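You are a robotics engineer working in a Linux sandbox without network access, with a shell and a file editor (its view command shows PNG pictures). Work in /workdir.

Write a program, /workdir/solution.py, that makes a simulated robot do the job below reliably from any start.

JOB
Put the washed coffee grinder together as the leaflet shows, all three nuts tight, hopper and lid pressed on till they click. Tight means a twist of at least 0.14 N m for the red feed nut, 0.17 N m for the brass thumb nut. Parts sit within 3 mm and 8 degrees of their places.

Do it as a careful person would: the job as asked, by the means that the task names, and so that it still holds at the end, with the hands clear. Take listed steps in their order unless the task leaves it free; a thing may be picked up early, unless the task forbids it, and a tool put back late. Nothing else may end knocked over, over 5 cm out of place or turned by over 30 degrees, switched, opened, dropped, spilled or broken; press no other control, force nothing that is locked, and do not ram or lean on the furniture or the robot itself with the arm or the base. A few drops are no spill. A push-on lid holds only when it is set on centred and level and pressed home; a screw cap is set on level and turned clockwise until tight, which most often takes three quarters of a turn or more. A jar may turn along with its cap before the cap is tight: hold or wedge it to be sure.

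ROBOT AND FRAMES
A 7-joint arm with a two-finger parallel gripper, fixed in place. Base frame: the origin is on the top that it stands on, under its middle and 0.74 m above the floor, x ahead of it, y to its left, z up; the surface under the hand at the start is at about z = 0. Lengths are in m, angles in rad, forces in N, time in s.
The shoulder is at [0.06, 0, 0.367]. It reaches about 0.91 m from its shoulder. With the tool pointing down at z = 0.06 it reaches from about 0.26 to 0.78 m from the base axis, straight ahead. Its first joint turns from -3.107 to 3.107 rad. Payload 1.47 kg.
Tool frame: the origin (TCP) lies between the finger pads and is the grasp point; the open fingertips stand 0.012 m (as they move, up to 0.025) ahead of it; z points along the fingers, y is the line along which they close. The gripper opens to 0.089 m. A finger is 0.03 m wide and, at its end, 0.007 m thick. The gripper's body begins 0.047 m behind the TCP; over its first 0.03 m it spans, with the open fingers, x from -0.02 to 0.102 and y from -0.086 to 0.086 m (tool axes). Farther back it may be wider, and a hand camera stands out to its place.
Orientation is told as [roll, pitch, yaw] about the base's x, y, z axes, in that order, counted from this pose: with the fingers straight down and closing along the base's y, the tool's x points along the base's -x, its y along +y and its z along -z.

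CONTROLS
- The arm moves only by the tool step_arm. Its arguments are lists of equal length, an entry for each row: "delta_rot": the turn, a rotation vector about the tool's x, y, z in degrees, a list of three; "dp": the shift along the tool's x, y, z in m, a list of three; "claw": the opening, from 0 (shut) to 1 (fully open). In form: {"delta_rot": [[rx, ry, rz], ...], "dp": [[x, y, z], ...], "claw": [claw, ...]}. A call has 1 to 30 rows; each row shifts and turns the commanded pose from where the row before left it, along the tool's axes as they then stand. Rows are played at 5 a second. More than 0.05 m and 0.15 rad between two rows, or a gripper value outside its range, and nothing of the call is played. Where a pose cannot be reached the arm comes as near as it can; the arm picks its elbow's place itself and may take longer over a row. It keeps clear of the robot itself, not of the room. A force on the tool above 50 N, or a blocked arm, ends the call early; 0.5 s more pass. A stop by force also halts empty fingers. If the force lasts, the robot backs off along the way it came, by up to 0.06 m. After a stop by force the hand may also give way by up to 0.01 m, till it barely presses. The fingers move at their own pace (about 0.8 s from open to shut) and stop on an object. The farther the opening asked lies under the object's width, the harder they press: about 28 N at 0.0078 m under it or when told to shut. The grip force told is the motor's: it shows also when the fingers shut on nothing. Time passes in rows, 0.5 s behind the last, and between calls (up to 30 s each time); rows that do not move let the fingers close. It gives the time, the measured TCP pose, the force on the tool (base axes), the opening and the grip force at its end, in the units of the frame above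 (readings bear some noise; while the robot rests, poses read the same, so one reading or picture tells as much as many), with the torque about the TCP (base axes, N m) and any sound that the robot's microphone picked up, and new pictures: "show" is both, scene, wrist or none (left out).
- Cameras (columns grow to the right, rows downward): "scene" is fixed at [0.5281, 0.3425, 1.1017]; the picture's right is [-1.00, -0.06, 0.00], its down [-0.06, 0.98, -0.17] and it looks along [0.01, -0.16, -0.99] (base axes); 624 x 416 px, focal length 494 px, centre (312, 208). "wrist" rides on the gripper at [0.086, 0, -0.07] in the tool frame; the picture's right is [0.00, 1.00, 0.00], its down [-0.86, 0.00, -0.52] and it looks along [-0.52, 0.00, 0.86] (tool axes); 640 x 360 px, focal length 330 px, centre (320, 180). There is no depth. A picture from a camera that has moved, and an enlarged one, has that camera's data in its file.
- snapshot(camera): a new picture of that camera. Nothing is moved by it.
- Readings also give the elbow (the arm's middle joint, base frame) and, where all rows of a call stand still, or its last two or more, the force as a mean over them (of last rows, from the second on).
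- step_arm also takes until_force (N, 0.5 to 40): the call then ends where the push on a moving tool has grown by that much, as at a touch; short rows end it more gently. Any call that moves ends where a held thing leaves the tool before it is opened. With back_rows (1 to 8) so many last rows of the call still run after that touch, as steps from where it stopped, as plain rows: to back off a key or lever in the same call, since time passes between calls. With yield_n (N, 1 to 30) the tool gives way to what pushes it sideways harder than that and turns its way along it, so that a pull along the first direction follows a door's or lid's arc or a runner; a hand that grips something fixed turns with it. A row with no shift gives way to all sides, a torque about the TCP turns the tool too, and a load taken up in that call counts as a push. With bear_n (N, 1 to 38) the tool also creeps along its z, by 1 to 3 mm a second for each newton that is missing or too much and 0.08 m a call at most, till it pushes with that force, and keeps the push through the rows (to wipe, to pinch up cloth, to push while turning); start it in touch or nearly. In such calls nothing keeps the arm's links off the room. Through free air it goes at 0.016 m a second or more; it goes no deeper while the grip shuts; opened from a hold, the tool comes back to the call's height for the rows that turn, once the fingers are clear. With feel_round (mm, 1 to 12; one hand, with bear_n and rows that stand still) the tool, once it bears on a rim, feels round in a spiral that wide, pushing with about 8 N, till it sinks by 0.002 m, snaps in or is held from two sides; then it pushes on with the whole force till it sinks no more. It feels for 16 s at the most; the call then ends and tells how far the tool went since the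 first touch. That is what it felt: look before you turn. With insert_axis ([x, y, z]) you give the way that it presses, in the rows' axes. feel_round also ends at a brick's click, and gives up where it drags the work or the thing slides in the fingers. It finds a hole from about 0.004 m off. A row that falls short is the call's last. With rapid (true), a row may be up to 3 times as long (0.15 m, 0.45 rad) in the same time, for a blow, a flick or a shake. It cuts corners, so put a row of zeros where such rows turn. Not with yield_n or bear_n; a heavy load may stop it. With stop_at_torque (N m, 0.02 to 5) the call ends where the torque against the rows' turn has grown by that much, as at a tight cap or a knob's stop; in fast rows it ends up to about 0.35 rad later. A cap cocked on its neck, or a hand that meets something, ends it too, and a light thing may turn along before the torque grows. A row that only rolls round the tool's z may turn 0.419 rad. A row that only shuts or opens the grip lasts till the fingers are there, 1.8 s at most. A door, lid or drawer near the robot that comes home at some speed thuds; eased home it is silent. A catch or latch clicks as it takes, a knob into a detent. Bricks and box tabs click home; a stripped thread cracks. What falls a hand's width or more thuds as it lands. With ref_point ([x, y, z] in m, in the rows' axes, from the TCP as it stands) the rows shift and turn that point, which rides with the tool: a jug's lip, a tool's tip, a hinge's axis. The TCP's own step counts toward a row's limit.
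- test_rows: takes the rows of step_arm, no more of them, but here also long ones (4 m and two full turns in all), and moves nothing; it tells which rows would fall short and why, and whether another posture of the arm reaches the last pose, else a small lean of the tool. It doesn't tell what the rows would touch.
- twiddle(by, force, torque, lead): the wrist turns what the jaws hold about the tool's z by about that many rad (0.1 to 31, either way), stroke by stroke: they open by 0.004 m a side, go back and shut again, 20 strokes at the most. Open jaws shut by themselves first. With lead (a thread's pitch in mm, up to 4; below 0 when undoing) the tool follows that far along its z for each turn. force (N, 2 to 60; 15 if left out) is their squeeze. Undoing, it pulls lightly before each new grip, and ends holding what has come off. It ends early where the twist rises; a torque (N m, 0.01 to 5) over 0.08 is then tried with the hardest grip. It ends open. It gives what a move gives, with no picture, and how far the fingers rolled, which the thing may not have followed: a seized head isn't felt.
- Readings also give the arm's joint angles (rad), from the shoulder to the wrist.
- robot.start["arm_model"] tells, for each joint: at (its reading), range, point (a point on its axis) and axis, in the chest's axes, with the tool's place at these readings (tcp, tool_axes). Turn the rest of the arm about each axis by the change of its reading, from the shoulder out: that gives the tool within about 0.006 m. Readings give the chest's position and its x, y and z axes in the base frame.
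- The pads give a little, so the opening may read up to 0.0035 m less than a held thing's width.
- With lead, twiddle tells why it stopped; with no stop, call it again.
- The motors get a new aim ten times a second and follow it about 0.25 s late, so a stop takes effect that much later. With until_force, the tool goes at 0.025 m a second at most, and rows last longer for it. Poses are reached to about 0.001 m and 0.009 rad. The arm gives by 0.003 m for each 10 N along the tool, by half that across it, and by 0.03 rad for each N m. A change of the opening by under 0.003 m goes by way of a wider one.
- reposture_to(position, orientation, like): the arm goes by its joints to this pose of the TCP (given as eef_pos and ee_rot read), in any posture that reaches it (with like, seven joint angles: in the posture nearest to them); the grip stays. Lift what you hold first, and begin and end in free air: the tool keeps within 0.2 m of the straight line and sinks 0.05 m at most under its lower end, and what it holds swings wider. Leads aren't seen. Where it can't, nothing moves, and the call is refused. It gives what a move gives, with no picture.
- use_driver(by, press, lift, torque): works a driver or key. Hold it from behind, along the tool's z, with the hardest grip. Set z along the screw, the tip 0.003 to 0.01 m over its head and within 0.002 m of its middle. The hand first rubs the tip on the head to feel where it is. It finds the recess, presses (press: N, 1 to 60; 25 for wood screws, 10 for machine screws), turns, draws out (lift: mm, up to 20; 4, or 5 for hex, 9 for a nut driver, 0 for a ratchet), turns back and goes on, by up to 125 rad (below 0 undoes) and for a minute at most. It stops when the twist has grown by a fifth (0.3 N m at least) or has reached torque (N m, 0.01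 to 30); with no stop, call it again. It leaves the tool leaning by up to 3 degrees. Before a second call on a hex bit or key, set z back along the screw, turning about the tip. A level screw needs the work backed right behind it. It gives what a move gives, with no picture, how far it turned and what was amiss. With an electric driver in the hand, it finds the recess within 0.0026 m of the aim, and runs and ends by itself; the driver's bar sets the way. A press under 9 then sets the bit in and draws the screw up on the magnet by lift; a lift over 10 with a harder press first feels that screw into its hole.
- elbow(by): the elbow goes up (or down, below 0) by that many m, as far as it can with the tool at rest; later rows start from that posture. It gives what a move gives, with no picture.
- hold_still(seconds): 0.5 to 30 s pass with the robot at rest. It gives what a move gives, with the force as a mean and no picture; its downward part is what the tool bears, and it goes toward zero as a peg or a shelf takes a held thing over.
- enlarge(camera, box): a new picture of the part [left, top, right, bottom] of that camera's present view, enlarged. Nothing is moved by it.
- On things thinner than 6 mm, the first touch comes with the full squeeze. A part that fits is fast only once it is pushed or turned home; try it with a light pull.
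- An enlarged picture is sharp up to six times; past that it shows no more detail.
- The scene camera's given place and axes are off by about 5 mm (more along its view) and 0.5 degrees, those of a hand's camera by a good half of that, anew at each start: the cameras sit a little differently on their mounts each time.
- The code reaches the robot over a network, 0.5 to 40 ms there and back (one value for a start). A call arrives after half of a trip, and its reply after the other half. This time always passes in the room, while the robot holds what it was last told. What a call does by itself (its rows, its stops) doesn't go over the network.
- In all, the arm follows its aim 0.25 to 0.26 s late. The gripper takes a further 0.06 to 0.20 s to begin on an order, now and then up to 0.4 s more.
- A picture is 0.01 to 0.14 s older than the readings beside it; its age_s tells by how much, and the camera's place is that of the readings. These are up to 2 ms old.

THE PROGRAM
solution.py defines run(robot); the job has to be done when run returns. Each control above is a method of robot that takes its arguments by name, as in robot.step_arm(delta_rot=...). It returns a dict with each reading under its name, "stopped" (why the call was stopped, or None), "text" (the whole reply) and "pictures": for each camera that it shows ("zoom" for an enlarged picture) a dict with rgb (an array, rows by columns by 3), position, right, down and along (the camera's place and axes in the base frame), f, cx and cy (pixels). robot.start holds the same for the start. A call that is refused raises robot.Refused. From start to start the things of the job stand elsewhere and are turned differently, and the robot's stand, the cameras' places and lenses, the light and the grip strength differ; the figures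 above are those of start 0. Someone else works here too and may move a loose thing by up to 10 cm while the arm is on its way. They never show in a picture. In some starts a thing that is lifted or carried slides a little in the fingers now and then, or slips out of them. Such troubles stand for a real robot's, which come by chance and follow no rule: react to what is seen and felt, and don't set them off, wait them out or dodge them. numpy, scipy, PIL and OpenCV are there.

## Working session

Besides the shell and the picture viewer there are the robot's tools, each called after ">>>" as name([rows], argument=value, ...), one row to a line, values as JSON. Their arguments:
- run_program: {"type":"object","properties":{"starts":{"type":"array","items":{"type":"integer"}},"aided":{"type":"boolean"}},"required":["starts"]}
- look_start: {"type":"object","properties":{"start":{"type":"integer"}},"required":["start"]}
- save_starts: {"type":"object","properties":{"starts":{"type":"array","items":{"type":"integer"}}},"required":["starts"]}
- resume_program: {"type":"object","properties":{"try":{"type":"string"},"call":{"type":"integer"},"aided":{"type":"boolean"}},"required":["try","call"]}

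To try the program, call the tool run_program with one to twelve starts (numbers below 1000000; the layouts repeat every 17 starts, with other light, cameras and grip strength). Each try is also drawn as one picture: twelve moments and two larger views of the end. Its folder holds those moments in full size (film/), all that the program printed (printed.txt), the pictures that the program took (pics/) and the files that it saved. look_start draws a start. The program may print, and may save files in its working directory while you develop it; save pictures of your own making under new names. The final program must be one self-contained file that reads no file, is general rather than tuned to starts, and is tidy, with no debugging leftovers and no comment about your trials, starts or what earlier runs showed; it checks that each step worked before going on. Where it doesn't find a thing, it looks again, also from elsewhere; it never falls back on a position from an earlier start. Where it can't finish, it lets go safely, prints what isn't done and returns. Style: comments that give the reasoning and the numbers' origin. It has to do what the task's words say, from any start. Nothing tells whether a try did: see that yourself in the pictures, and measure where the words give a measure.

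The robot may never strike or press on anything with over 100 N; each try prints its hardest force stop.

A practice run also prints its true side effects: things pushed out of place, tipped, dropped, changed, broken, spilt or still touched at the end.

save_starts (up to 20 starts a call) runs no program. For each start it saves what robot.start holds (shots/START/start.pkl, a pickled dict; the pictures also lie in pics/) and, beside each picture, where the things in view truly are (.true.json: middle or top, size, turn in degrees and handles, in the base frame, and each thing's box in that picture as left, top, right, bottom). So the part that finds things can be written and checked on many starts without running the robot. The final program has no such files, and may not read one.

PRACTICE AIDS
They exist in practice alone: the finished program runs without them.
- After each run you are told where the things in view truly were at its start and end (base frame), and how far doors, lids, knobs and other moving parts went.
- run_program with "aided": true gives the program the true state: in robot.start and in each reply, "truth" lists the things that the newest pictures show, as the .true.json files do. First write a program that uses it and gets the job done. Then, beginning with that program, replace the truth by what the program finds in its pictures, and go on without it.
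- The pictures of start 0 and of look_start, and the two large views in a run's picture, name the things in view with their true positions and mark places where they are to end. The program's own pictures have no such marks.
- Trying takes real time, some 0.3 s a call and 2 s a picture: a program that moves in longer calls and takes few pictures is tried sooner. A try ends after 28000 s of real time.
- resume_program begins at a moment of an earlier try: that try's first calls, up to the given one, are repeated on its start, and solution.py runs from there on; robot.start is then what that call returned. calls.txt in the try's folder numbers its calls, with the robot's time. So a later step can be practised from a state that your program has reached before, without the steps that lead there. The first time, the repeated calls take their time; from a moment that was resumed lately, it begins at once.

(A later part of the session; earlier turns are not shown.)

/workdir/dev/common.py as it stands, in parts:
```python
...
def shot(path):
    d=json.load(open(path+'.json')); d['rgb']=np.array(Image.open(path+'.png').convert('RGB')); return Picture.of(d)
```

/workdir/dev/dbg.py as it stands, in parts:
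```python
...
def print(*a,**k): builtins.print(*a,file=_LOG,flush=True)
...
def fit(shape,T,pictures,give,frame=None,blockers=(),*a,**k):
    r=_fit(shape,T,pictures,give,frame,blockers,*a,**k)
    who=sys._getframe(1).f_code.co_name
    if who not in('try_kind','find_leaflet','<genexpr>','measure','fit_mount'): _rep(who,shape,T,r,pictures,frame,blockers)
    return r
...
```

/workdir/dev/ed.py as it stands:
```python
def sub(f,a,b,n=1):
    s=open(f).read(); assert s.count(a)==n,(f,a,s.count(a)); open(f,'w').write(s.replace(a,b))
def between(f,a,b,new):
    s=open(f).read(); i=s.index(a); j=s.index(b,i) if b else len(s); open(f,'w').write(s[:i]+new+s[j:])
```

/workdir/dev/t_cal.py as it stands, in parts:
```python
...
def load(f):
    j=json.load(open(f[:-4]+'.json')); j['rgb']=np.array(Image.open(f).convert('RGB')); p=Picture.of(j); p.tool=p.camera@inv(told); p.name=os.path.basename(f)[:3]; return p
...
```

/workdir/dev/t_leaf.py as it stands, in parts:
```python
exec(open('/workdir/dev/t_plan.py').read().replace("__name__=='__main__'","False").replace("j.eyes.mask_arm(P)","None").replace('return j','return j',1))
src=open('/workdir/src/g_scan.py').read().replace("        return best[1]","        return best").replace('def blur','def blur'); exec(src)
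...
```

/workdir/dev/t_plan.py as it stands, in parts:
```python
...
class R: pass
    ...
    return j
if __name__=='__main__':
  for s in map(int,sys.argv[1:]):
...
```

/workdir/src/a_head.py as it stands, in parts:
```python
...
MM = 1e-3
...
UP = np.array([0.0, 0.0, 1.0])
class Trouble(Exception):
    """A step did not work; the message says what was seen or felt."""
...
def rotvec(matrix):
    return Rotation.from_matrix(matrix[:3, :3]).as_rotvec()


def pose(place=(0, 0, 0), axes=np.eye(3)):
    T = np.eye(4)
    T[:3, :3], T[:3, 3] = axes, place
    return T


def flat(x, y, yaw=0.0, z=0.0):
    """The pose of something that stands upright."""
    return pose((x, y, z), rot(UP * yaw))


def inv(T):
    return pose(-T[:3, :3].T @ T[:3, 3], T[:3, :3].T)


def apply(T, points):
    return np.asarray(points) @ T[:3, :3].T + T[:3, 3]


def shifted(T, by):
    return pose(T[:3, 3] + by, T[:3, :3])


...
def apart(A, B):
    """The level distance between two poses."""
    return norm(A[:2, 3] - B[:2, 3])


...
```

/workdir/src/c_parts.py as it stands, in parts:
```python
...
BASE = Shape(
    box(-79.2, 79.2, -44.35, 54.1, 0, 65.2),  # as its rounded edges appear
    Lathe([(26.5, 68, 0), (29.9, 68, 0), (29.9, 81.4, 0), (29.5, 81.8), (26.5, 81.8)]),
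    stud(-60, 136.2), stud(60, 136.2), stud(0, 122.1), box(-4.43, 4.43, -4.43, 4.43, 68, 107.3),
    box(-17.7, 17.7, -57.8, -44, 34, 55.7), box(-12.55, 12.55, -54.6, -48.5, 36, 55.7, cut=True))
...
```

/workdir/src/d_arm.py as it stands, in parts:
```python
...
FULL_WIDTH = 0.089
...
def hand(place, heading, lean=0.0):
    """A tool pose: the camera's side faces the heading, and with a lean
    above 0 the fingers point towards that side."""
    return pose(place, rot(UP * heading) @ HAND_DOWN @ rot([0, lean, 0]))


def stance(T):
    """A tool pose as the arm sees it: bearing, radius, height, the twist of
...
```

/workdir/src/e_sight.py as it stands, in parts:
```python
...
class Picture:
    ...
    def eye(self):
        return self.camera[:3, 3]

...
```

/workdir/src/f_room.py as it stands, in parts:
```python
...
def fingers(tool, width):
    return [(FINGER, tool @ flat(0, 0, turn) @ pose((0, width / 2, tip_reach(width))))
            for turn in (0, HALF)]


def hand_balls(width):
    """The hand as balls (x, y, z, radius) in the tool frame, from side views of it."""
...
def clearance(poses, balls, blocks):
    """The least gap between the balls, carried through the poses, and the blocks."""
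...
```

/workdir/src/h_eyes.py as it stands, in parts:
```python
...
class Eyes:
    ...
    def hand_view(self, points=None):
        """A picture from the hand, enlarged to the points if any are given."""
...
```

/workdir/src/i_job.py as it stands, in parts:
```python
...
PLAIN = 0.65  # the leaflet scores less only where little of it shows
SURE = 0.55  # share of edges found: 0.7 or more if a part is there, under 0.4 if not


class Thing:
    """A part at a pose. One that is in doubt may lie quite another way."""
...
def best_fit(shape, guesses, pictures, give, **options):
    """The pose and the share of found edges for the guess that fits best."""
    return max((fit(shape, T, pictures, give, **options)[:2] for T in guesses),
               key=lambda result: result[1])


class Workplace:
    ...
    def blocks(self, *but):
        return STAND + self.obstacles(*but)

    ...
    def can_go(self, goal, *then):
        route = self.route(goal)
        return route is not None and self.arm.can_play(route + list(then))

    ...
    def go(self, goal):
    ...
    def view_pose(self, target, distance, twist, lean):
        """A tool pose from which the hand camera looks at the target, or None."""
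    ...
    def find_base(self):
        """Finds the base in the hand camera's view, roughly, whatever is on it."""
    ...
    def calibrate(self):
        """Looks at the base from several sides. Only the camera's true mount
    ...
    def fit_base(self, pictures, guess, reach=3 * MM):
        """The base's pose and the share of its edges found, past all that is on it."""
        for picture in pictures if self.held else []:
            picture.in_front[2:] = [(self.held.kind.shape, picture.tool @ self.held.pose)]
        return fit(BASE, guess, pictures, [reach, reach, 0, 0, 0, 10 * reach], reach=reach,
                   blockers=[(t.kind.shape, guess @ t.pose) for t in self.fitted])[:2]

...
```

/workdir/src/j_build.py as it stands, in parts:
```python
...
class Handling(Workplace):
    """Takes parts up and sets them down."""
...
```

```bash
cd /workdir; exec 2>&1; python3 - <<'E'
exec(open('/workdir/dev/ed.py').read())
f='src/i_job.py'
between(f,'    def calibrate(self):','    def fit_base(self','''    def calibrate(self):
        """Corrects the hand camera's mount, and with that the scene camera's place."""
        rough = self.base
        if not any(self.measure_mount() for _ in range(3)):
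            raise Trouble("the views of the base do not agree")
        # All else that the scene camera showed is off by as much as the base was,
        # unless that is more than the camera's error and the base has been moved.
        error = (rough - self.base)[:3, 3] * (apart(rough, self.base) < 0.03)
        self.eyes.scene_error += error
        self.table -= error
        self.leaflet = shifted(self.leaflet, -error)
        for thing in self.loose:
            thing.pose = shifted(thing.pose, -error)

    def measure_mount(self):
        """Looks at the base from several sides. Only the camera's true mount makes
        these views agree, so they fix both that and the base. Tells whether they do."""
        self.eyes.mount, pictures = self.eyes.told, []
        self.find_base()
        for twist, lean in ((0, 0.35), (2.1, 0), (-2.1, 0)):
            goals = (self.view_pose(apply(self.base, (0, 0, 0.09)), distance, twist, lean)
                     for distance in (0.2, 0.24, 0.28))
            goal = next((T for T in goals if T is not None and self.can_go(T)), None)
            if goal is not None:
                self.go(goal)
                pictures.append(self.eyes.hand_view(apply(self.base, np.vstack(BASE.lumps[1:]))))
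        self.fit_mount(pictures)
        # With the shaft where a held part will be, errors cancel just there.
        for twist in (-2.3, -0.8, 0.8, 2.3):
            goal = hand(apply(self.base, (0, 0, 0.165)), stance(self.base)[0] + twist)
            if clearance([goal], hand_balls(FULL_WIDTH), self.blocks()) > 0.01 and self.can_go(goal):
                self.go(goal)
                pictures.append(self.eyes.hand_view(
                    apply(self.base, np.vstack([BASE.lumps[1], BASE.lumps[4]]))))
        return self.fit_mount(pictures) > 0.7 and len(pictures) > 3

    def fit_mount(self, pictures):
        """Corrects the mount and the base. Returns the share of edges found."""
        # The mount is told to about 3 mm across the view, 7 along it and 6 mrad.
        give = np.array([3 * MM, 3 * MM, 7 * MM, 0.006, 0.006, 0.006])
        # A fit finds edges from 4 mm off only, so each picture is first searched
        # alone. It puts the base off by the mount's shift, cast onto the table.
        offsets = np.array(list(itertools.product(range(-15, 16, 5), range(-15, 16, 5), [0]))) * MM
        rows = [np.c_[np.zeros((3, 2)), np.diag(0.5 * MM / give[:3]), np.zeros(3)]]
        for picture in pictures:
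            T, _ = best_fit(BASE, [shifted(self.base, by) for by in offsets], [picture],
                            [5 * MM, 5 * MM, 0, 0, 0, 0.03], reach=4 * MM)
            sight = apply(T, (0, 0, 0.09)) - picture.eye
            cast = (np.eye(3) - np.outer(sight, UP) / sight[2]) @ picture.camera[:3, :3]
            rows.append(np.c_[np.eye(2), -cast[:2], (T - self.base)[:2, 3]])
        rows = np.vstack(rows)
        x, y, *shift = np.linalg.lstsq(rows[:, :5], rows[:, 5], rcond=None)[0]
        self.base, change = shifted(self.base, (x, y, 0)), pose(shift)
        for reach in (2.5 * MM, 2.5 * MM, 1.5 * MM):
            self.eyes.mount = self.eyes.mount @ change
            for picture in pictures:
                picture.camera = picture.tool @ self.eyes.mount
            self.base, share, change = fit(BASE, self.base, pictures, [3 * MM, 3 * MM, 0, 0, 0, 0.03],
                                           reach=reach, camera_give=give)
        self.eyes.mount = self.eyes.mount @ change
        for picture in pictures:
            picture.camera = picture.tool @ self.eyes.mount
        return share

''')
E
cat dev/ed.py
cat > dev/t_mount.py <<'E'
exec(open('/workdir/dev/t_plan.py').read().replace("__name__=='__main__'","False"))
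st=pickle.load(open('shots/0/start.pkl','rb')); r=R(); r.start=st
P6=lambda T:'%s r%s'%(T[:3,3]*1e3,np.degrees(rotvec(T)))
for s,b in ((29,(.3764,-.1196,-47.5)),(23,(.39787,-.18437,103.3)),(25,(.1455,-.39585,88.3)),(0,(.36965,.07552,90.5))):
    j=Handling(r)
    fs=[f[:-4] for f in sorted(glob.glob(f'runs/023_start{s}/pics/*_zoom.png'),key=lambda f:int(os.path.basename(f).split('_')[0]))]
    pics=[]
    for f in fs:
        p=shot(f)
        if p.eye[2]<.7: pics.append(p)
        if len(pics)==7: break
    pics=[p for p in pics if np.hypot(p.eye[0]-b[0],p.eye[1]-b[1])<.2]
    for p in pics: p.tool=p.camera@inv(j.eyes.told); p.in_front=fingers(p.tool,.089)
    hi=[p for p in pics if abs(p.tool[2,3]-.165)>.003]; lo=[p for p in pics if abs(p.tool[2,3]-.165)<=.003]
    j.base=flat(b[0]+.004,b[1]-.004,np.radians(b[2]+.7)); t=time.time()
    sh=j.fit_mount(hi); print(s,len(hi),'%.2f'%sh,P6(j.base),'mount',P6(inv(j.eyes.told)@j.eyes.mount))
    for p in lo: p.camera=p.tool@j.eyes.mount
    sh=j.fit_mount(hi+lo); print(s,len(lo),'%.2f'%sh,P6(j.base),'mount',P6(inv(j.eyes.told)@j.eyes.mount),time.time()-t)
E
OMP_NUM_THREADS=1 python3 dev/t_mount.py; grep -n "" runs/023_start25/calls.txt | sed -n '2000,2026p' | cut -c1-250
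```

```text
def sub(f,a,b,n=1):
    s=open(f).read(); assert s.count(a)==n,(f,a,s.count(a)); open(f,'w').write(s.replace(a,b))
def between(f,a,b,new):
    s=open(f).read(); i=s.index(a); j=s.index(b,i) if b else len(s); open(f,'w').write(s[:i]+new+s[j:])
29 3 0.79 [ 376.119 -118.767    0.   ] r[  0.     -0.    -46.756] mount [-3.208 -2.494 -1.105] r[-0.341 -0.015 -0.727]
29 4 0.76 [ 375.989 -118.895    0.   ] r[  0.     -0.    -47.367] mount [-2.353 -2.662 -1.207] r[-0.353 -0.256 -0.264] 42.25289058685303
23 0 0.00 [ 401.87 -188.37    0.  ] r[  0.   0. 104.] mount [0. 0. 0.] r[0. 0. 0.]
23 0 0.00 [ 401.87 -188.37    0.  ] r[  0.   0. 104.] mount [0. 0. 0.] r[0. 0. 0.] 0.0020437240600585938
25 0 0.00 [ 149.5  -399.85    0.  ] r[ 0.  0. 89.] mount [0. 0. 0.] r[0. 0. 0.]
25 0 0.00 [ 149.5  -399.85    0.  ] r[ 0.  0. 89.] mount [0. 0. 0.] r[0. 0. 0.] 0.003429412841796875
0 3 0.81 [370.236  75.086   0.   ] r[ 0.     0.    90.713] mount [-0.102 -2.509  3.102] r[-0.452  0.144 -0.071]
0 4 0.79 [370.011  74.971   0.   ] r[-0.     0.    90.694] mount [ 0.071 -2.794  3.123] r[-0.528  0.114 -0.002] 42.663578748703
2000:2000 2650.6 s hold_still
2001:2001 2650.6 s snapshot
2002:2002 2651.4 s step_arm
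2003:2003 2652.5 s hold_still
2004:2004 2652.5 s enlarge
2005:2005 2653.8 s step_arm
2006:2006 2654.5 s step_arm
2007:2007 2655.2 s step_arm
2008:2008 2657.3 s step_arm
2009:2009 2658.9 s step_arm
2010:2010 2659.8 s step_arm
2011:2011 2660.8 s hold_still
2012:2012 2660.9 s enlarge
2013:2013 2662.6 s step_arm
2014:2014 2663.3 s step_arm
2015:2015 2664.1 s step_arm
2016:2016 2664.8 s step_arm
2017:2017 2665.7 s step_arm
2018:2018 2671.9 s step_arm
2019:2019 2673.8 s step_arm
2020:2020 2675.9 s step_arm
2021:2021 2677.0 s step_arm
2022:2022 2678.3 s step_arm
2023:2023 2679.0 s step_arm
2024:2024 2679.8 s step_arm
2025:2025 2680.5 s step_arm
2026:2026 2681.2 s step_arm
```

```bash
cd /workdir; exec 2>&1; python3 - <<'E'
exec(open('/workdir/dev/ed.py').read())
f='src/i_job.py'
between(f,'        self.fit_mount(pictures)\n        # With the shaft','    def fit_base(self','''        self.guess_mount(pictures)
        self.fit_mount(pictures, 2.5 * MM)
        # With the shaft where a held part will be, errors cancel just there.
        for twist in (-2.3, -0.8, 0.8, 2.3):
            goal = hand(apply(self.base, (0, 0, 0.165)), stance(self.base)[0] + twist)
            if clearance([goal], hand_balls(FULL_WIDTH), self.blocks()) > 0.01 and self.can_go(goal):
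                self.go(goal)
                pictures.append(self.eyes.hand_view(
                    apply(self.base, np.vstack([BASE.lumps[1], BASE.lumps[4]]))))
                self.fit_mount(pictures, 2.5 * MM)
        return len(pictures) > 3 and self.fit_mount(pictures, 1.5 * MM) > SURE

    def correct_mount(self, change, pictures):
        self.eyes.mount = self.eyes.mount @ change
        for picture in pictures:
            picture.camera = picture.tool @ self.eyes.mount

    def guess_mount(self, pictures):
        """A fit finds edges from 4 mm off only, so each picture is first searched
        alone. It puts the base off by the mount's shift, cast onto the table."""
        steps = np.arange(-15, 16, 5) * MM
        guesses = [shifted(self.base, (x, y, 0)) for x in steps for y in steps]
        rows = [np.c_[np.zeros((3, 2)), np.diag(0.5 * MM / MOUNT_GIVE[:3]), np.zeros(3)]]
        for picture in pictures:
            T, _ = best_fit(BASE, guesses, [picture], [5 * MM, 5 * MM, 0, 0, 0, 0.03], reach=4 * MM)
            sight = apply(T, (0, 0, 0.09)) - picture.eye
            cast = (np.eye(3) - np.outer(sight, UP) / sight[2]) @ picture.camera[:3, :3]
            rows.append(np.c_[np.eye(2), -cast[:2], (T - self.base)[:2, 3]])
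        rows = np.vstack(rows)
        x, y, *shift = np.linalg.lstsq(rows[:, :5], rows[:, 5], rcond=None)[0]
        self.base = shifted(self.base, (x, y, 0))
        self.correct_mount(pose(shift), pictures)

    def fit_mount(self, pictures, reach):
        self.base, share, change = fit(BASE, self.base, pictures, [3 * MM, 3 * MM, 0, 0, 0, 0.03],
                                       reach=reach, camera_give=MOUNT_GIVE)
        self.correct_mount(change, pictures)
        return share

''')
sub(f,'''SURE = 0.55  # share of edges found: 0.7 or more if a part is there, under 0.4 if not
''','''SURE = 0.55  # share of edges found: 0.7 or more if a part is there, under 0.4 if not
# The hand camera's mount is told to about 3 mm across its view, 7 along it and 6 mrad.
MOUNT_GIVE = np.array([3 * MM, 3 * MM, 7 * MM, 0.006, 0.006, 0.006])
''')
E
grep -H "base.*mount" runs/023*/log.txt | cut -c1-150
cat > dev/t_mount.py <<'E'
exec(open('/workdir/dev/t_plan.py').read().replace("__name__=='__main__'","False"))
st=pickle.load(open('shots/0/start.pkl','rb')); r=R(); r.start=st
P6=lambda T:'%s r%s'%(T[:3,3]*1e3,np.degrees(rotvec(T)))
for s,b in ((29,(.3764,-.1196,-47.5)),(25,(.39787,-.18437,103.3)),(23,(.1455,-.39585,88.3)),(0,(.36965,.07552,90.5))):
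    j=Handling(r)
    fs=[f[:-4] for f in sorted(glob.glob(f'runs/023_start{s}/pics/*_zoom.png'),key=lambda f:int(os.path.basename(f).split('_')[0]))]
    pics=[]
    for f in fs:
        p=shot(f)
        if p.eye[2]<.7: pics.append(p)
        if len(pics)==7: break
    pics=[p for p in pics if np.hypot(p.eye[0]-b[0],p.eye[1]-b[1])<.2]
    for p in pics: p.tool=p.camera@inv(j.eyes.told); p.in_front=fingers(p.tool,.089)
    hi=[p for p in pics if abs(p.tool[2,3]-.165)>.003]; lo=[p for p in pics if abs(p.tool[2,3]-.165)<=.003]
    j.base=flat(b[0]+.004,b[1]-.004,np.radians(b[2]+.7)); t=time.time()
    j.guess_mount(hi); print('  guess',P6(j.base),'mount',P6(inv(j.eyes.told)@j.eyes.mount))
    sh=j.fit_mount(hi,2.5*MM); print(s,len(hi),'%.2f'%sh,P6(j.base),'mount',P6(inv(j.eyes.told)@j.eyes.mount))
    for p in lo: p.camera=p.tool@j.eyes.mount; hi.append(p); j.fit_mount(hi,2.5*MM)
    sh=j.fit_mount(hi,1.5*MM); print(s,len(lo),'%.2f'%sh,P6(j.base),'mount',P6(inv(j.eyes.told)@j.eyes.mount),time.time()-t)
E
OMP_NUM_THREADS=1 python3 dev/t_mount.py; tail -12 runs/023_start25/log.txt | cut -c1-220
```

```text
runs/023_start0/log.txt:   base [369.65  75.52  -0.  ] r[ 0.    0.   90.47] mount [ 0.82 -2.85  2.79] r[-0.43  0.02  0.19] [5.18 4.46 0.  ]
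runs/023_start23/log.txt:   base [ 145.5  -395.85   -0.  ] r[-0.    0.   88.27] mount [ 0.38 -0.97 -6.29] r[-0.06  0.15 -0.44] [-1.16  9.05  0.  ]
runs/023_start25/log.txt:   base [ 397.87 -184.37    0.  ] r[  0.     0.   103.32] mount [ 0.17  1.26 -0.28] r[ 0.04  0.33 -0.15] [ 6.91 12.5  -0.  ]
  guess [ 376.103 -118.779    0.   ] r[  0.    0.  -46.8] mount [-3.197 -1.339  0.389] r[0. 0. 0.]
29 3 0.83 [ 376.138 -118.756    0.   ] r[  0.    -0.   -47.02] mount [-2.827 -2.321 -1.116] r[-0.285 -0.121 -0.481]
29 4 0.76 [ 375.995 -118.903    0.   ] r[  0.     -0.    -47.431] mount [-2.265 -2.641 -1.223] r[-0.345 -0.283 -0.211] 15.501466274261475
  guess [ 397.68  -185.101    0.   ] r[  0.   0. 104.] mount [0.492 0.823 0.495] r[0. 0. 0.]
25 3 0.86 [ 397.701 -185.025    0.   ] r[ -0.      0.    102.872] mount [ 0.298  0.475 -0.456] r[-0.116  0.059  0.231]
25 4 0.83 [ 397.634 -184.978    0.   ] r[ -0.      0.    103.162] mount [-0.204  0.653 -0.579] r[-0.062  0.214 -0.034] 15.67800784111023
  guess [ 145.881 -395.833    0.   ] r[ 0.  0. 89.] mount [ 0.859  0.601 15.519] r[0. 0. 0.]
23 3 0.30 [ 145.992 -395.45     0.   ] r[-0.     0.    90.828] mount [ 1.406 -0.241 16.783] r[-0.023  0.002  0.096]
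23 4 0.30 [ 145.952 -395.41     0.   ] r[ 0.     0.    92.353] mount [-0.91  -1.832 14.542] r[-0.442  0.597  0.385] 14.120656490325928
  guess [370.763  75.322   0.   ] r[ 0.   0.  91.2] mount [ 0.299 -0.333 -0.342] r[0. 0. 0.]
0 3 0.83 [370.26   75.082   0.   ] r[ 0.     0.    90.662] mount [-0.022 -2.42   3.123] r[-0.435  0.127 -0.02 ]
0 4 0.79 [370.011  74.972   0.   ] r[ 0.     0.    90.694] mount [ 0.07  -2.795  3.124] r[-0.529  0.115 -0.003] 15.712173223495483
   fit141 fit_base share 0.86 delta [ 0.32  0.18 -0.  ] r[-0.    0.   -0.12] 
   fit142 fit_in_hand share 0.91 delta [-0.05  0.01  0.09] r[-0.02 -0.07  0.  ] 
   in hand True moved [-0.18  0.09  0.25] r[-0.03 -0.11  0.  ]
   over t2655 [  0.18  -0.1  199.06] r[  -0.     -0.16 -134.86] F [-0.4  0.2 -1.1]
   lowered t2657 [ -0.17  -0.09 190.06] r[  -0.14   -0.22 -134.97] F [-0.5  0.2  0.9]
   fit143 see_on_seat share 0.94 delta [-0.02 -0.41  0.32] r[-0.22 -0.29  0.  ] 
   put on t2661 wall 3476 #2012 p [ 398.4 -185.5  264.6] err [ 0.73 -0.09 -0.4 ] w 24.8 F [-0.2  0.6  0.6] tw -0.1 lean -0.0 q7 0.1
     > t2675.9 z 239.8 w 0.0 stopped in row 8: touch {'heard': 'snap, pop'}
   pressed t2677 wall 3492 #2021 p [ 399.9 -184.4  265.8] err [1.96 0.59 0.72] w 0.0 F [-0.5 -0.7  0.9] tw -0.0 lean -0.0 q7 0.0
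fitted: grinder lid
   PULL free=False dz 1.2 
the grinder is assembled
```

```bash
cd /workdir; exec 2>&1; python3 - <<'E'
exec(open('/workdir/dev/ed.py').read())
f='src/i_job.py'
between(f,'    def guess_mount(','    def fit_mount(','''    def guess_mount(self, pictures):
        """A fit finds edges from 4 mm off only, so each picture is first searched
        alone. It shows the base shifted by as much as the mount is, the other way."""
        steps = np.arange(-12, 13, 4) * MM
        guesses = [shifted(self.base, (x, y, 0)) for x in steps for y in steps]
        rows = [np.c_[np.zeros((3, 2)), np.diag(MM / MOUNT_GIVE[:3]), np.zeros(3)]]
        for picture in pictures:
            T, sh = best_fit(BASE, guesses, [picture], [5 * MM] * 3 + [0, 0, 0.03], reach=4 * MM)
            print('    ',sh,(T-self.base)[:3,3]*1e3)
            rows.append(np.c_[np.eye(3, 2), -picture.camera[:3, :3], (T - self.base)[:3, 3]])
        rows = np.vstack(rows)
        x, y, *shift = np.linalg.lstsq(rows[:, :5], rows[:, 5], rcond=None)[0]
        self.base = shifted(self.base, (x, y, 0))
        self.correct_mount(pose(shift), pictures)

''')
E
OMP_NUM_THREADS=1 python3 dev/t_mount.py
```

```text
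     0.9381313131313131 [-6.696  2.204 -0.945]
     0.9196428571428571 [-0.88   3.452 -0.421]
     0.8164493480441324 [-4.949  8.539 -0.186]
  guess [ 376.145 -118.842    0.   ] r[  0.    0.  -46.8] mount [-3.148 -1.263 -1.18 ] r[0. 0. 0.]
29 3 0.83 [ 376.139 -118.757    0.   ] r[  0.     -0.    -47.023] mount [-2.828 -2.326 -1.117] r[-0.287 -0.121 -0.478]
29 4 0.76 [ 375.996 -118.903    0.   ] r[  0.     -0.    -47.426] mount [-2.265 -2.648 -1.219] r[-0.348 -0.283 -0.216] 13.61284065246582
     0.911504424778761 [-3.127  3.333 -0.65 ]
     0.8975672215108835 [-4.808  3.468 -0.897]
     0.9290882778581766 [-4.299  2.638 -0.953]
  guess [ 397.712 -185.178    0.   ] r[  0.   0. 104.] mount [ 0.531  0.808 -0.561] r[0. 0. 0.]
25 3 0.86 [ 397.701 -185.026    0.   ] r[ -0.      0.    102.873] mount [ 0.298  0.476 -0.455] r[-0.116  0.059  0.23 ]
25 4 0.83 [ 397.634 -184.978    0.   ] r[ -0.      0.    103.163] mount [-0.203  0.651 -0.577] r[-0.062  0.214 -0.035] 14.690393686294556
     0.9359296482412061 [-2.579  5.394 -5.909]
     0.8985042735042735 [-6.806  2.885 -5.19 ]
     0.9662261380323054 [-0.888  2.147 -5.013]
  guess [ 145.935 -395.716    0.   ] r[ 0.  0. 89.] mount [ 1.138 -0.013 -5.972] r[0. 0. 0.]
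23 3 0.86 [ 145.974 -395.579    0.   ] r[-0.     0.    87.965] mount [ 0.813  0.006 -5.965] r[ 0.026  0.103 -0.099]
23 4 0.85 [ 145.839 -395.529    0.   ] r[-0.     0.    87.732] mount [ 1.337 -0.298 -5.966] r[-0.043 -0.041  0.132] 16.001842975616455
     0.9241758241758242 [-3.126  4.162  3.195]
     0.8918590522478737 [-4.618  3.919  3.284]
     0.9140625 [-3.308  2.754  2.825]
  guess [370.327  75.218   0.   ] r[ 0.   0.  91.2] mount [ 0.464 -0.588  3.122] r[0. 0. 0.]
0 3 0.83 [370.26   75.082   0.   ] r[ 0.     0.    90.662] mount [-0.023 -2.423  3.123] r[-0.435  0.127 -0.02 ]
0 4 0.79 [370.011  74.972   0.   ] r[ 0.     0.    90.693] mount [ 0.071 -2.794  3.124] r[-0.528  0.114 -0.002] 16.40350341796875
```

```bash
cd /workdir; exec 2>&1; sed -i "/print('    ',sh,/d; s/T, sh = best_fit(BASE, guesses/T, _ = best_fit(BASE, guesses/" src/i_job.py; grep -n "hopper\|snap\|pressed" runs/023_start25/log.txt | tail -12 | cut -c1-200; grep -n "snap\|pressed" runs/023_start{0,23}/log.txt | cut -c1-200
cat > dev/x_raw.py <<'E'
import numpy as np
np.set_printoptions(precision=2,suppress=True,linewidth=200,legacy="1.25")
def show(tag,r):
    print(tag,'p',np.array(r['eef_pos'])*1e3,'F',np.array(r.get('mean force',r['force'])),'T',np.array(r['wrist_torque']),(r.get('stopped') or '')[:40],r.get('heard',''))
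    return r
def rows(robot,dps,claw=0,**o):
    return robot.step_arm(delta_rot=[[0,0,0]]*len(dps),dp=[list(map(float,d)) for d in dps],claw=[claw]*len(dps),show='none',**o)
E
cat dev/x_raw.py - > solution.py <<'E'
def run(robot):
    show('start',robot.start)
    for f,n in ((5,30),(10,14),(15,12)):
        show('press %d'%f,rows(robot,[(0,0,.001)]*n,until_force=f))
        show('   rest',robot.hold_still(seconds=.5))
    show('up',rows(robot,[(0,0,-.009)]*3))
E
```

```text
277:bean hopper: the bean hopper is nowhere to be seen
282:bean hopper: the bean hopper is nowhere to be seen
287:bean hopper: the bean hopper is nowhere to be seen
293:bean hopper: the bean hopper is nowhere to be seen
298:bean hopper: the hand did not get there: it fell short
304:bean hopper: the bean hopper is nowhere to be seen
309:   picked bean hopper t2571 wall 3394 #1945 p [334.7 176.9 138.4] err [-0.32  0.54 -1.68] w 55.2 F [ 0.7  0.1 -0.7] tw 1.1 lean -0.1 q7 -0.9
317:   picked bean hopper t2612 wall 3429 #1969 p [327.7 177.3 154.1] err [0.1  0.62 0.52] w 55.7 F [ 0.4  0.  -0.3] tw 0.1 lean -0.0 q7 -0.2
322:     > t2623.5 z 190.1 w 55.7 stopped in row 8: touch {'heard': 'snap'}
326:fitted: bean hopper
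338:     > t2675.9 z 239.8 w 0.0 stopped in row 8: touch {'heard': 'snap, pop'}
339:   pressed t2677 wall 3492 #2021 p [ 399.9 -184.4  265.8] err [1.96 0.59 0.72] w 0.0 F [-0.5 -0.7  0.9] tw -0.0 lean -0.0 q7 0.0
runs/023_start0/log.txt:219:     > t1376.0 z 219.6 w 45.6 stopped in row 30: touch {'heard': 'snap'}
runs/023_start0/log.txt:220:   pressed t1377 wall 2069 #745 p [368.5  74.3 245.4] err [-1.19 -1.19  0.4 ] w 45.6 F [-0.1 -0.4 -0.4] tw 0.0 lean 0.0 q7 0.1
runs/023_start0/log.txt:233:     > t1426.7 z 240.8 w 0.0 stopped in row 7: touch {'heard': 'snap'}
runs/023_start0/log.txt:234:   pressed t1428 wall 2116 #786 p [369.1  76.1 265.1] err [-0.59  0.61 -0.44] w 0.0 F [ 0.8 -0.7 -0.3] tw -0.0 lean 0.0 q7 0.1
runs/023_start0/log.txt:238:     > t1441.9 z 229.9 w 18.8  {'heard': 'snap'}
runs/023_start23/log.txt:226:     > t1327.3 z 189.9 w 55.6 stopped in row 7: touch {'heard': 'snap'}
runs/023_start23/log.txt:242:     > t1380.0 z 240.7 w 0.3 stopped in row 29: touch {'heard': 'snap'}
runs/023_start23/log.txt:243:   pressed t1381 wall 2016 #752 p [ 145.7 -396.8  265.6] err [ 0.18 -0.83  0.21] w 0.3 F [ 0.4 -0.6 -0.5] tw 0.0 lean 0.0 q7 0.0
```

>>> resume_program(try="023_start25", call=2017)

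```text
start 25: the simulator could not run this start; take another
```

```bash
cd /workdir; ls runs | tail -4; sed -n '736,756p' runs/023_start23/calls.txt; sed -n '222,244p' runs/023_start23/log.txt | cut -c1-200; free -m; df -h /workdir | tail -1; du -sh runs
```

```text
023_start23
023_start25
023_start29
024_start25
736 1360.2 s step_arm
737 1361.0 s step_arm
738 1361.7 s step_arm
739 1362.4 s step_arm
740 1364.6 s step_arm
741 1366.1 s step_arm
742 1367.0 s step_arm
743 1368.1 s hold_still
744 1368.1 s enlarge
745 1370.0 s step_arm
746 1370.7 s step_arm
747 1371.5 s step_arm
748 1372.2 s step_arm
749 1372.9 s step_arm
750 1373.7 s step_arm
751 1380.0 s step_arm
752 1381.1 s step_arm
753 1382.3 s step_arm
754 1383.1 s step_arm
755 1385.0 s step_arm
756 1385.7 s step_arm
   fit101 fit_in_hand share 0.86 delta [-0.06 -0.01  0.07] r[ 0.02 -0.01  0.  ] 
   fit102 fit_in_hand share 0.86 delta [-0. -0.  0.] r[ 0.01 -0.    0.  ] 
   in hand True moved [-0.36 -0.18  0.53] r[0.08 0.05 0.  ]
   over t1325 [ -0.87   0.05 140.63] r[  -0.24    0.1  -149.93] F [-0.3  0.1 -1. ]
     > t1327.3 z 189.9 w 55.6 stopped in row 7: touch {'heard': 'snap'}
   lowered t1327 [  0.09   0.01 127.73] r[   0.15   -0.21 -150.38] F [ 0.9  1.  -1. ]
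   fit103 see_on_seat share 0.96 delta [-0.02 -0.16 -1.07] r[-0.12 -0.2  -0.  ] 
   put on t1331 wall 1973 #711 p [ 144.2 -395.3  247.4] err [-1.2  0.2  1.4] w 62.1 F [-0.9  0.2 -0.4] tw 0.0 lean 0.0 q7 0.0
fitted: bean hopper
   fit104 measure share 0.99 delta [ 0.02  0.01 -0.  ] r[-0. -0.  0.] 
   fit105 measure share 0.98 delta [ 0.03 -0.05 -0.  ] r[-0. -0.  0.] 
   fit106 fit_in_hand share 0.89 delta [-0.03  0.01  0.04] r[ 0.03  0.02 -0.  ] 
   picked grinder lid t1352 wall 1988 #728 p [ 175.7 -226.9  133.7] err [-4.31  0.66  3.2 ] w 18.3 F [ 0.2 -0.8 -0.5] tw 0.1 lean 0.0 q7 -0.0
   fit107 fit_base share 0.84 delta [0.32 0.16 0.  ] r[-0.   -0.   -0.01] 
   fit108 fit_in_hand share 0.94 delta [-0.02 -0.01  0.07] r[-0.02 -0.11 -0.  ] 
   in hand True moved [-0.12 -0.03  0.19] r[-0.06 -0.28 -0.  ]
   over t1362 [  0.94   0.02 198.63] r[   0.09    0.05 -104.87] F [ 0.1 -0.4 -0.9]
   lowered t1365 [ -0.24  -0.09 190.12] r[  -0.24    0.11 -104.92] F [0.7 0.5 1.2]
   fit109 see_on_seat share 0.93 delta [0.01 0.07 0.63] r[-0.29 -0.37 -0.  ] 
   put on t1368 wall 2005 #744 p [ 145.  -395.7  264.8] err [-0.57  0.54 -0.2 ] w 24.0 F [0.  0.2 1.2] tw 0.0 lean -0.0 q7 0.0
     > t1380.0 z 240.7 w 0.3 stopped in row 29: touch {'heard': 'snap'}
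   pressed t1381 wall 2016 #752 p [ 145.7 -396.8  265.6] err [ 0.18 -0.83  0.21] w 0.3 F [ 0.4 -0.6 -0.5] tw 0.0 lean 0.0 q7 0.0
fitted: grinder lid
               total        used        free      shared  buff/cache   available
Mem:            3987         219        3854          13          74        3767
Swap:              0           0           0
/dev/vda        252G  2.5G   79G   4% /
977M	runs
```

```bash
cd /workdir; cat dev/x_raw.py - > solution.py <<'E'
def run(robot):
    r=show('start',robot.start); z0=r['eef_pos'][2]
    r=show('near',rows(robot,[(0,0,(z0-0.2435)/5)]*5+[(0,0,0)]*2))
    n=0
    while n<24 and 'snap' not in r.get('heard',''):
        n+=1; r=show('down %d'%n,rows(robot,[(0,0,.0006),(0,0,0),(0,0,0)]))
    while r['force'][2]<14 and n<30:
        n+=1; r=show('more %d'%n,rows(robot,[(0,0,.0006),(0,0,0),(0,0,0)]))
    m=0
    while m<10 and 'pop' not in r.get('heard',''):
        m+=1; r=show('side %d'%m,rows(robot,[(.0005,0,0),(0,0,0),(0,0,0)]))
    show('up',rows(robot,[(0,0,-.004)]*3+[(-.0005*m,0,0),(0,0,0)]))
    r=show('near',rows(robot,[(0,0,.012-.0006*n),(0,0,0),(0,0,0)]))
    k=0
    while r['force'][2]<34 and k<20:
        k+=1; r=show('again %d'%k,rows(robot,[(0,0,.001),(0,0,0),(0,0,0)]))
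    show('up',rows(robot,[(0,0,-.009)]*4))
E
```

```text
(no output)
```

>>> resume_program(try="023_start23", call=750)

```text
start 23: the program ran to its end; ended at 1465 s after 49 calls; force stops 0; side effects: none; picture: runs/025_start23/film.png
truly, at the start (base frame, m): grinder base middle [0.147, -0.396, 0.068], turned 88.0 degrees; grounds sweeper middle [0.343, -0.48, 0.01], turned 78.0 degrees; cone burr middle [0.067, -0.519, 0.009], turned 143.0 degrees; spacer sleeve middle [0.107, -0.222, 0.01], turned 171.0 degrees; spacer sleeve middle [0.242, -0.487, 0.01], turned 36.0 degrees; burr carrier middle [0.243, -0.743, 0.017], turned 99.0 degrees; ring burr middle [0.284, -0.603, 0.011], turned 66.0 degrees; throat plate middle [0.142, -0.76, 0.011], turned -105.0 degrees; orange scale ring middle [0.025, -0.367, 0.007], turned -158.0 degrees; grounds chute middle [0.35, -0.357, 0.016], turned -107.0 degrees; red feed nut middle [0.343, -0.746, 0.01], turned 14.0 degrees; brass thumb nut middle [0.373, -0.248, 0.008], turned -124.0 degrees; brass thumb nut middle [0.258, 0.052, 0.008], turned 159.0 degrees; bean hopper middle [0.33, -0.031, 0.034], turned 42.0 degrees; grinder lid middle [0.18, -0.228, 0.013], turned -51.0 degrees
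truly, at the end (base frame, m): grinder base middle [0.146, -0.394, 0.068], turned 88.0 degrees; grounds sweeper middle [0.145, -0.394, 0.08], turned 88.0 degrees; spacer sleeve middle [0.147, -0.335, 0.08], turned 100.0 degrees; burr carrier middle [0.243, -0.743, 0.017], turned 99.0 degrees; throat plate middle [0.146, -0.395, 0.122], turned -92.0 degrees; orange scale ring middle [0.146, -0.396, 0.124], turned -39.0 degrees; grounds chute middle [0.212, -0.396, 0.054], turned 88.0 degrees; brass thumb nut middle [0.143, -0.454, 0.13], turned -172.0 degrees; brass thumb nut middle [0.258, 0.052, 0.008], turned 159.0 degrees; bean hopper middle [0.148, -0.398, 0.158], turned -26.0 degrees; grinder lid middle [0.15, -0.402, 0.199], turned -67.0 degrees; leaflet middle [-0.136, -0.608, 0.133], turned 90.0 degrees
[0.15 0.72 6.24] T [0.01 0.03 0.03]  
more 17 p [ 145.7 -396.5  236.2] F [-0.18  0.23  6.21] T [ 0.02 -0.01 -0.02]  
more 18 p [ 145.7 -396.5  236.2] F [0.03 0.51 7.89] T [ 0.05  0.02 -0.03]  
more 19 p [ 145.9 -396.7  236.2] F [-0.42  0.87  9.52] T [ 0.04  0.04 -0.01]  
more 20 p [ 145.9 -396.8  236.2] F [-0.11  0.56  9.57] T [ 0.03  0.05 -0.01]  
more 21 p [ 146.  -397.2  236.2] F [-0.52  2.19 11.5 ] T [0.06 0.05 0.  ]  
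more 22 p [ 145.9 -397.3  236.2] F [ 0.51  2.01 13.33] T [0.07 0.02 0.02]  
more 23 p [ 145.8 -397.4  236.2] F [ 0.31  2.04 12.7 ] T [ 0.08  0.01 -0.03]  
more 24 p [ 146.  -397.5  236.2] F [-0.51  1.06 14.53] T [0.07 0.01 0.  ]  
side 1 p [ 146.5 -398.1  235.9] F [-0.72  2.38 14.76] T [0.09 0.05 0.  ]  pop
up p [ 145.7 -395.6  239.9] F [0.7 0.6 0.2] T [ 0.01  0.03 -0.03]  
near p [ 145.8 -395.3  242.3] F [-0.11  0.28  0.33] T [ 0.02 -0.04 -0.02]  
again 1 p [ 145.8 -395.3  241. ] F [0.04 0.16 0.12] T [0.01 0.04 0.03]  
again 2 p [ 145.5 -395.1  240.2] F [ 0.11 -0.08 -0.05] T [0.02 0.01 0.03]  
again 3 p [ 145.9 -395.1  239.1] F [0.09 0.21 0.06] T [-0.01  0.02  0.02]  
again 4 p [ 145.2 -395.9  239.1] F [-0.1  -0.02 -0.2 ] T [ 0.   -0.04 -0.03]  
again 5 p [ 145.3 -396.   238.1] F [0.09 0.17 0.01] T [-0.01  0.   -0.03]  
again 6 p [ 145.3 -396.5  237.1] F [0.16 0.19 1.75] T [ 0.   -0.01  0.  ]  
again 7 p [ 145.3 -396.5  237.1] F [0.19 0.04 2.74] T [0.01 0.   0.05]  
again 8 p [ 146.8 -396.8  236. ] F [-0.08 -0.02  4.13] T [-0.03  0.02  0.01]  
again 9 p [ 146.9 -396.8  236. ] F [-0.2  -0.41  5.84] T [ 0.01  0.03 -0.02]  
again 10 p [ 146.9 -396.7  236. ] F [-0.06 -0.67  5.44] T [-0.03  0.   -0.01]  
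again 11 p [ 147.  -396.9  236. ] F [ 0.01 -0.07  7.23] T [-0.03  0.04  0.01]  
again 12 p [ 146.6 -397.   235.9] F [0.28 0.2  8.77] T [-0.03  0.01 -0.03]  
again 13 p [ 146.3 -397.6  236. ] F [ 0.93  2.39 11.73] T [ 0.03  0.02 -0.03]  
again 14 p [ 146.7 -398.   236. ] F [-0.39  3.27 13.96] T [0.1  0.01 0.01]  
again 15 p [ 146.7 -398.1  235.8] F [-0.34  2.06 14.62] T [ 0.09  0.   -0.01]  
again 16 p [ 146.9 -398.6  235.8] F [ 0.37  3.51 16.98] T [ 0.12  0.03 -0.02]  
again 17 p [ 147.1 -398.8  235.8] F [ 0.22  2.39 17.63] T [ 0.07 -0.02  0.02]  
again 18 p [ 147.4 -398.9  235.7] F [-0.25  1.88 19.83] T [0.08 0.   0.06]  
again 19 p [ 147.6 -399.   235.7] F [ 0.31  1.26 19.07] T [0.05 0.   0.03]  
again 20 p [ 147.9 -399.3  235.4] F [ 0.38  4.1  23.55] T [0.13 0.01 0.05]  
up p [ 146.2 -396.2  258.3] F [-0.3 -0.4 -0.6] T [0.01 0.   0.  ]
```

```bash
cd /workdir; head -20 runs/025_start23/printed.txt; ls runs/025_start23 runs/025_start23/film
```

```text
start p [ 145.4 -395.9  264.1] F [ 0.3 -0.1  0.6] T [ 0.   -0.02  0.01]  
near p [ 146.  -395.3  243.8] F [ 0.31  0.16 -0.13] T [-0.02  0.02  0.  ]  
down 1 p [ 146.2 -395.6  241.5] F [ 0.25 -0.14 -0.49] T [ 0.03 -0.01  0.03]  
down 2 p [ 146.2 -395.6  241.5] F [-0.04 -0.02 -0.1 ] T [-0.04 -0.02  0.01]  
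down 3 p [ 145.6 -395.2  240.6] F [-0.08 -0.42  0.14] T [ 0.01 -0.01  0.  ]  
down 4 p [ 145.7 -395.4  240.3] F [-0.24 -0.07  1.32] T [-0.02  0.   -0.01]  
down 5 p [ 145.7 -395.5  240.3] F [-0.23  0.05  2.74] T [ 0.02 -0.01 -0.03]  
down 6 p [ 145.4 -396.1  240.1] F [0.34 1.58 5.21] T [ 0.06  0.02 -0.01]  
down 7 p [ 145.4 -396.3  240.1] F [-0.08  1.22  5.1 ] T [ 0.04  0.   -0.01]  
down 8 p [ 145.5 -396.4  240.1] F [-0.03  0.91  4.65] T [ 0.04 -0.01  0.04]  
down 9 p [ 145.1 -396.4  239.9] F [0.49 0.05 4.21] T [-0.04 -0.01 -0.01]  
down 10 p [ 144.7 -396.3  239.6] F [-0.15  0.08  5.99] T [-0.01  0.02  0.  ]  
down 11 p [ 145.  -396.4  236.4] F [-0.2   0.13  2.7 ] T [0.05 0.01 0.  ]  snap
more 12 p [ 145.  -396.4  236.4] F [ 0.   -0.1   2.14] T [-0.01  0.02 -0.02]  
more 13 p [ 144.6 -395.4  236.3] F [0.03 0.23 2.82] T [ 0.03  0.02 -0.04]  
more 14 p [ 145.  -395.6  236.3] F [-0.77 -0.23  4.34] T [0.01 0.02 0.04]  
more 15 p [ 145.1 -395.7  236.4] F [-0.24 -0.33  4.29] T [0.01 0.04 0.03]  
more 16 p [ 145.7 -396.5  236.2] F [0.15 0.72 6.24] T [0.01 0.03 0.03]  
more 17 p [ 145.7 -396.5  236.2] F [-0.18  0.23  6.21] T [ 0.02 -0.01 -0.02]  
more 18 p [ 145.7 -396.5  236.2] F [0.03 0.51 7.89] T [ 0.05  0.02 -0.03]  
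runs/025_start23:
calls.txt
film
film.png
printed.txt
solution.py

runs/025_start23/film:
00_0s.png
01_43s.png
02_80s.png
03_121s.png
04_171s.png
05_242s.png
06_440s.png
07_610s.png
08_898s.png
09_1105s.png
10_1320s.png
11_1465s.png
```

View /workdir/runs/025_start23/film.png

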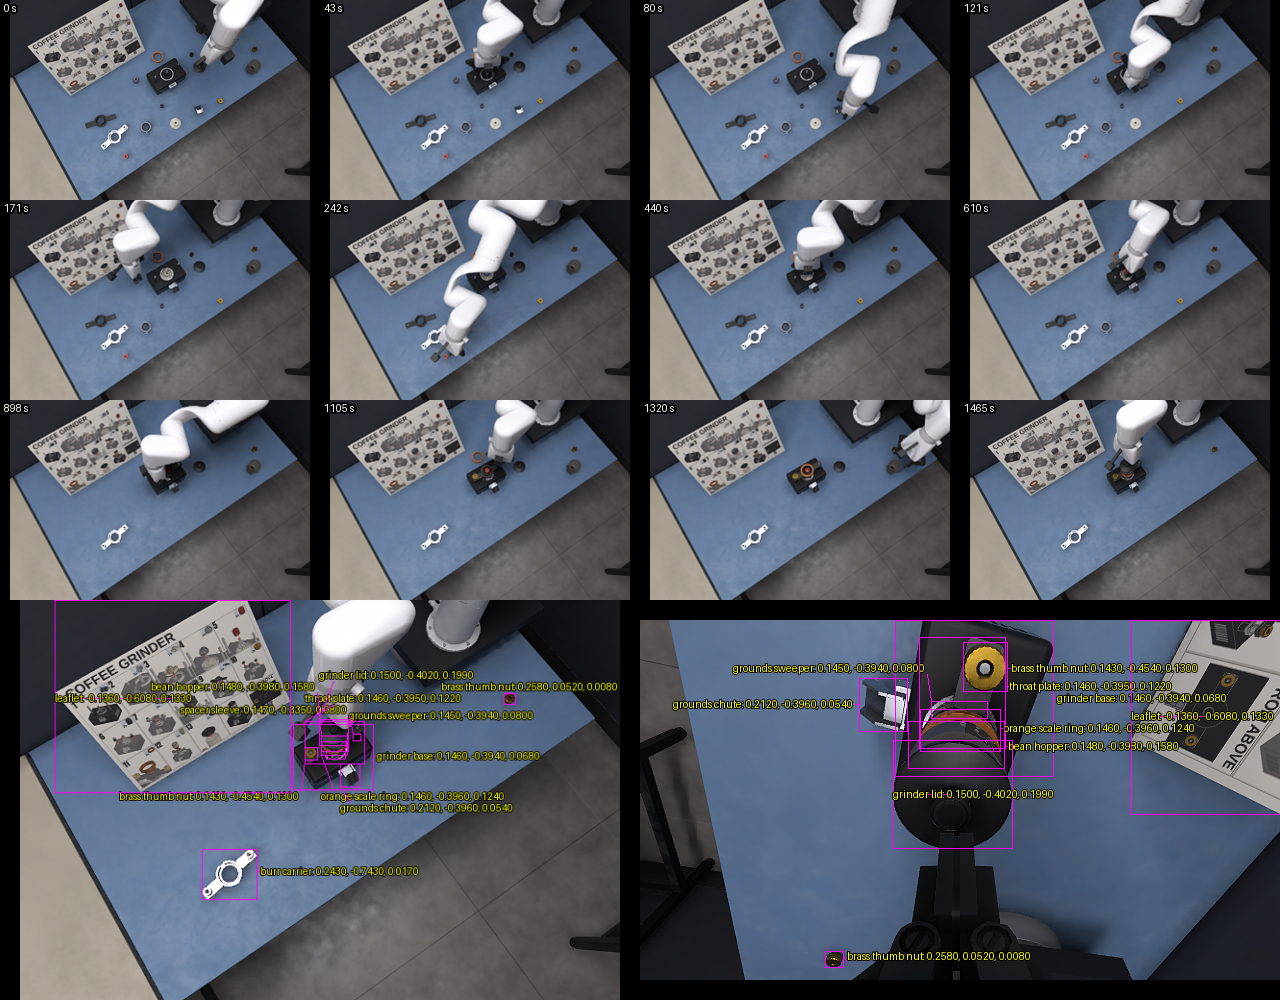

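```bash
cd /workdir; grep -n -i "picked\|^[a-z].*:" runs/023_start23/log.txt | cut -c1-150
```

```text
11:grounds chute: it is no longer where it was
17:   picked grounds chute t102 wall 119 #77 p [ 350.8 -356.3  136.8] err [-0.1   0.53  0.01] w 27.9 F [-0.2 -1.  -0.6] tw 0.6 lean -0.0 q7 -0.5
25:fitted: grounds chute
29:   picked grounds sweeper t144 wall 168 #110 p [ 346.1 -480.8  125.9] err [ 2.61 -0.64 -1.08] w 20.7 F [ 0.1 -0.8  0.6] tw -0.1 lean 0.0 q7 0.2
37:fitted: grounds sweeper
41:   picked cone burr t184 wall 215 #143 p [  68.4 -517.8  117.5] err [ 1.04  1.88 -0.64] w 30.9 F [-0.5 -0.1 -0.1] tw 0.0 lean -0.0 q7 -0.0
54:fitted: cone burr
58:   picked red feed nut t255 wall 318 #198 p [ 333.9 -711.3  124.2] err [ 0.26 -2.31 -0.64] w 21.3 F [-0.1 -0.3  0.4] tw -0.1 lean 0.4 q7 0.4
76:fitted: red feed nut
81:   picked spacer sleeve t466 wall 658 #264 p [ 242.9 -489.1  123.4] err [ 1.04 -2.39  1.4 ] w 17.5 F [-0.9 -0.2  0.1] tw 0.2 lean -0.0 q7 -0.1
89:fitted: spacer sleeve
93:   picked spacer sleeve t506 wall 723 #295 p [ 111.7 -224.4  126.1] err [ 0.44 -1.41  2.73] w 17.7 F [ 0.6 -0.1 -0.2] tw 1.1 lean -0.1 q7 -0.9
101:fitted: spacer sleeve
105:   picked burr carrier t548 wall 786 #326 p [ 238.2 -717.1  120.3] err [-0.61  0.83 -2.51] w 56.7 F [-0.3  0.5 -0.4] tw -0.1 lean 0.3 q7 0.2
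112:burr carrier: it sticks 45 mm short of its place
121:   picked burr carrier t664 wall 1031 #424 p [-103.7 -255.4  121.6] err [-0.45  2.04  2.27] w 56.8 F [-0.8  0.  -1.5] tw 0.8 lean -0.0 q7 -0.8
136:fitted: burr carrier
140:   picked ring burr t730 wall 1123 #478 p [ 285.8 -602.3  129.5] err [1.63 0.56 2.18] w 46.0 F [-0.4 -0.5  0.2] tw 0.1 lean -0.0 q7 -0.1
148:fitted: ring burr
152:   picked throat plate t771 wall 1181 #511 p [ 139.6 -733.8  125.5] err [-2.41  0.6  -0.46] w 43.3 F [-0.6  0.  -0.2] tw -0.1 lean 0.3 q7 0.1
160:fitted: throat plate
164:   picked brass thumb nut t807 wall 1238 #544 p [ 373.4 -247.8  119.8] err [-0.24  0.26 -1.09] w 24.9 F [ 0.3  0.4 -0.4] tw -0.1 lean -0.0 q7 0.2
177:fitted: brass thumb nut
181:   picked brass thumb nut t1002 wall 1568 #588 p [270.9  57.  124.9] err [-0.69  1.5   1.52] w 24.6 F [-0.7  0.  -0.2] tw -0.0 lean -0.2 q7 -0.0
195:fitted: brass thumb nut
200:   picked orange scale ring t1240 wall 1886 #643 p [  25.5 -365.2  117.4] err [0.44 2.15 1.79] w 55.9 F [ 0.6 -0.3 -0.4] tw -1.7 lean -0.0 q7 1.7
209:fitted: orange scale ring
212:bean hopper: it is no longer where it was
219:   picked bean hopper t1310 wall 1949 #693 p [330.5 -30.7 154.9] err [ 0.42 -0.16  1.32] w 55.6 F [-0.2  0.3 -0.3] tw -0.1 lean -0.0 q7 0.1
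230:fitted: bean hopper
234:   picked grinder lid t1352 wall 1988 #728 p [ 175.7 -226.9  133.7] err [-4.31  0.66  3.2 ] w 18.3 F [ 0.2 -0.8 -0.5] tw 0.1 lean 0.0 q7 -0.0
244:fitted: grinder lid
```

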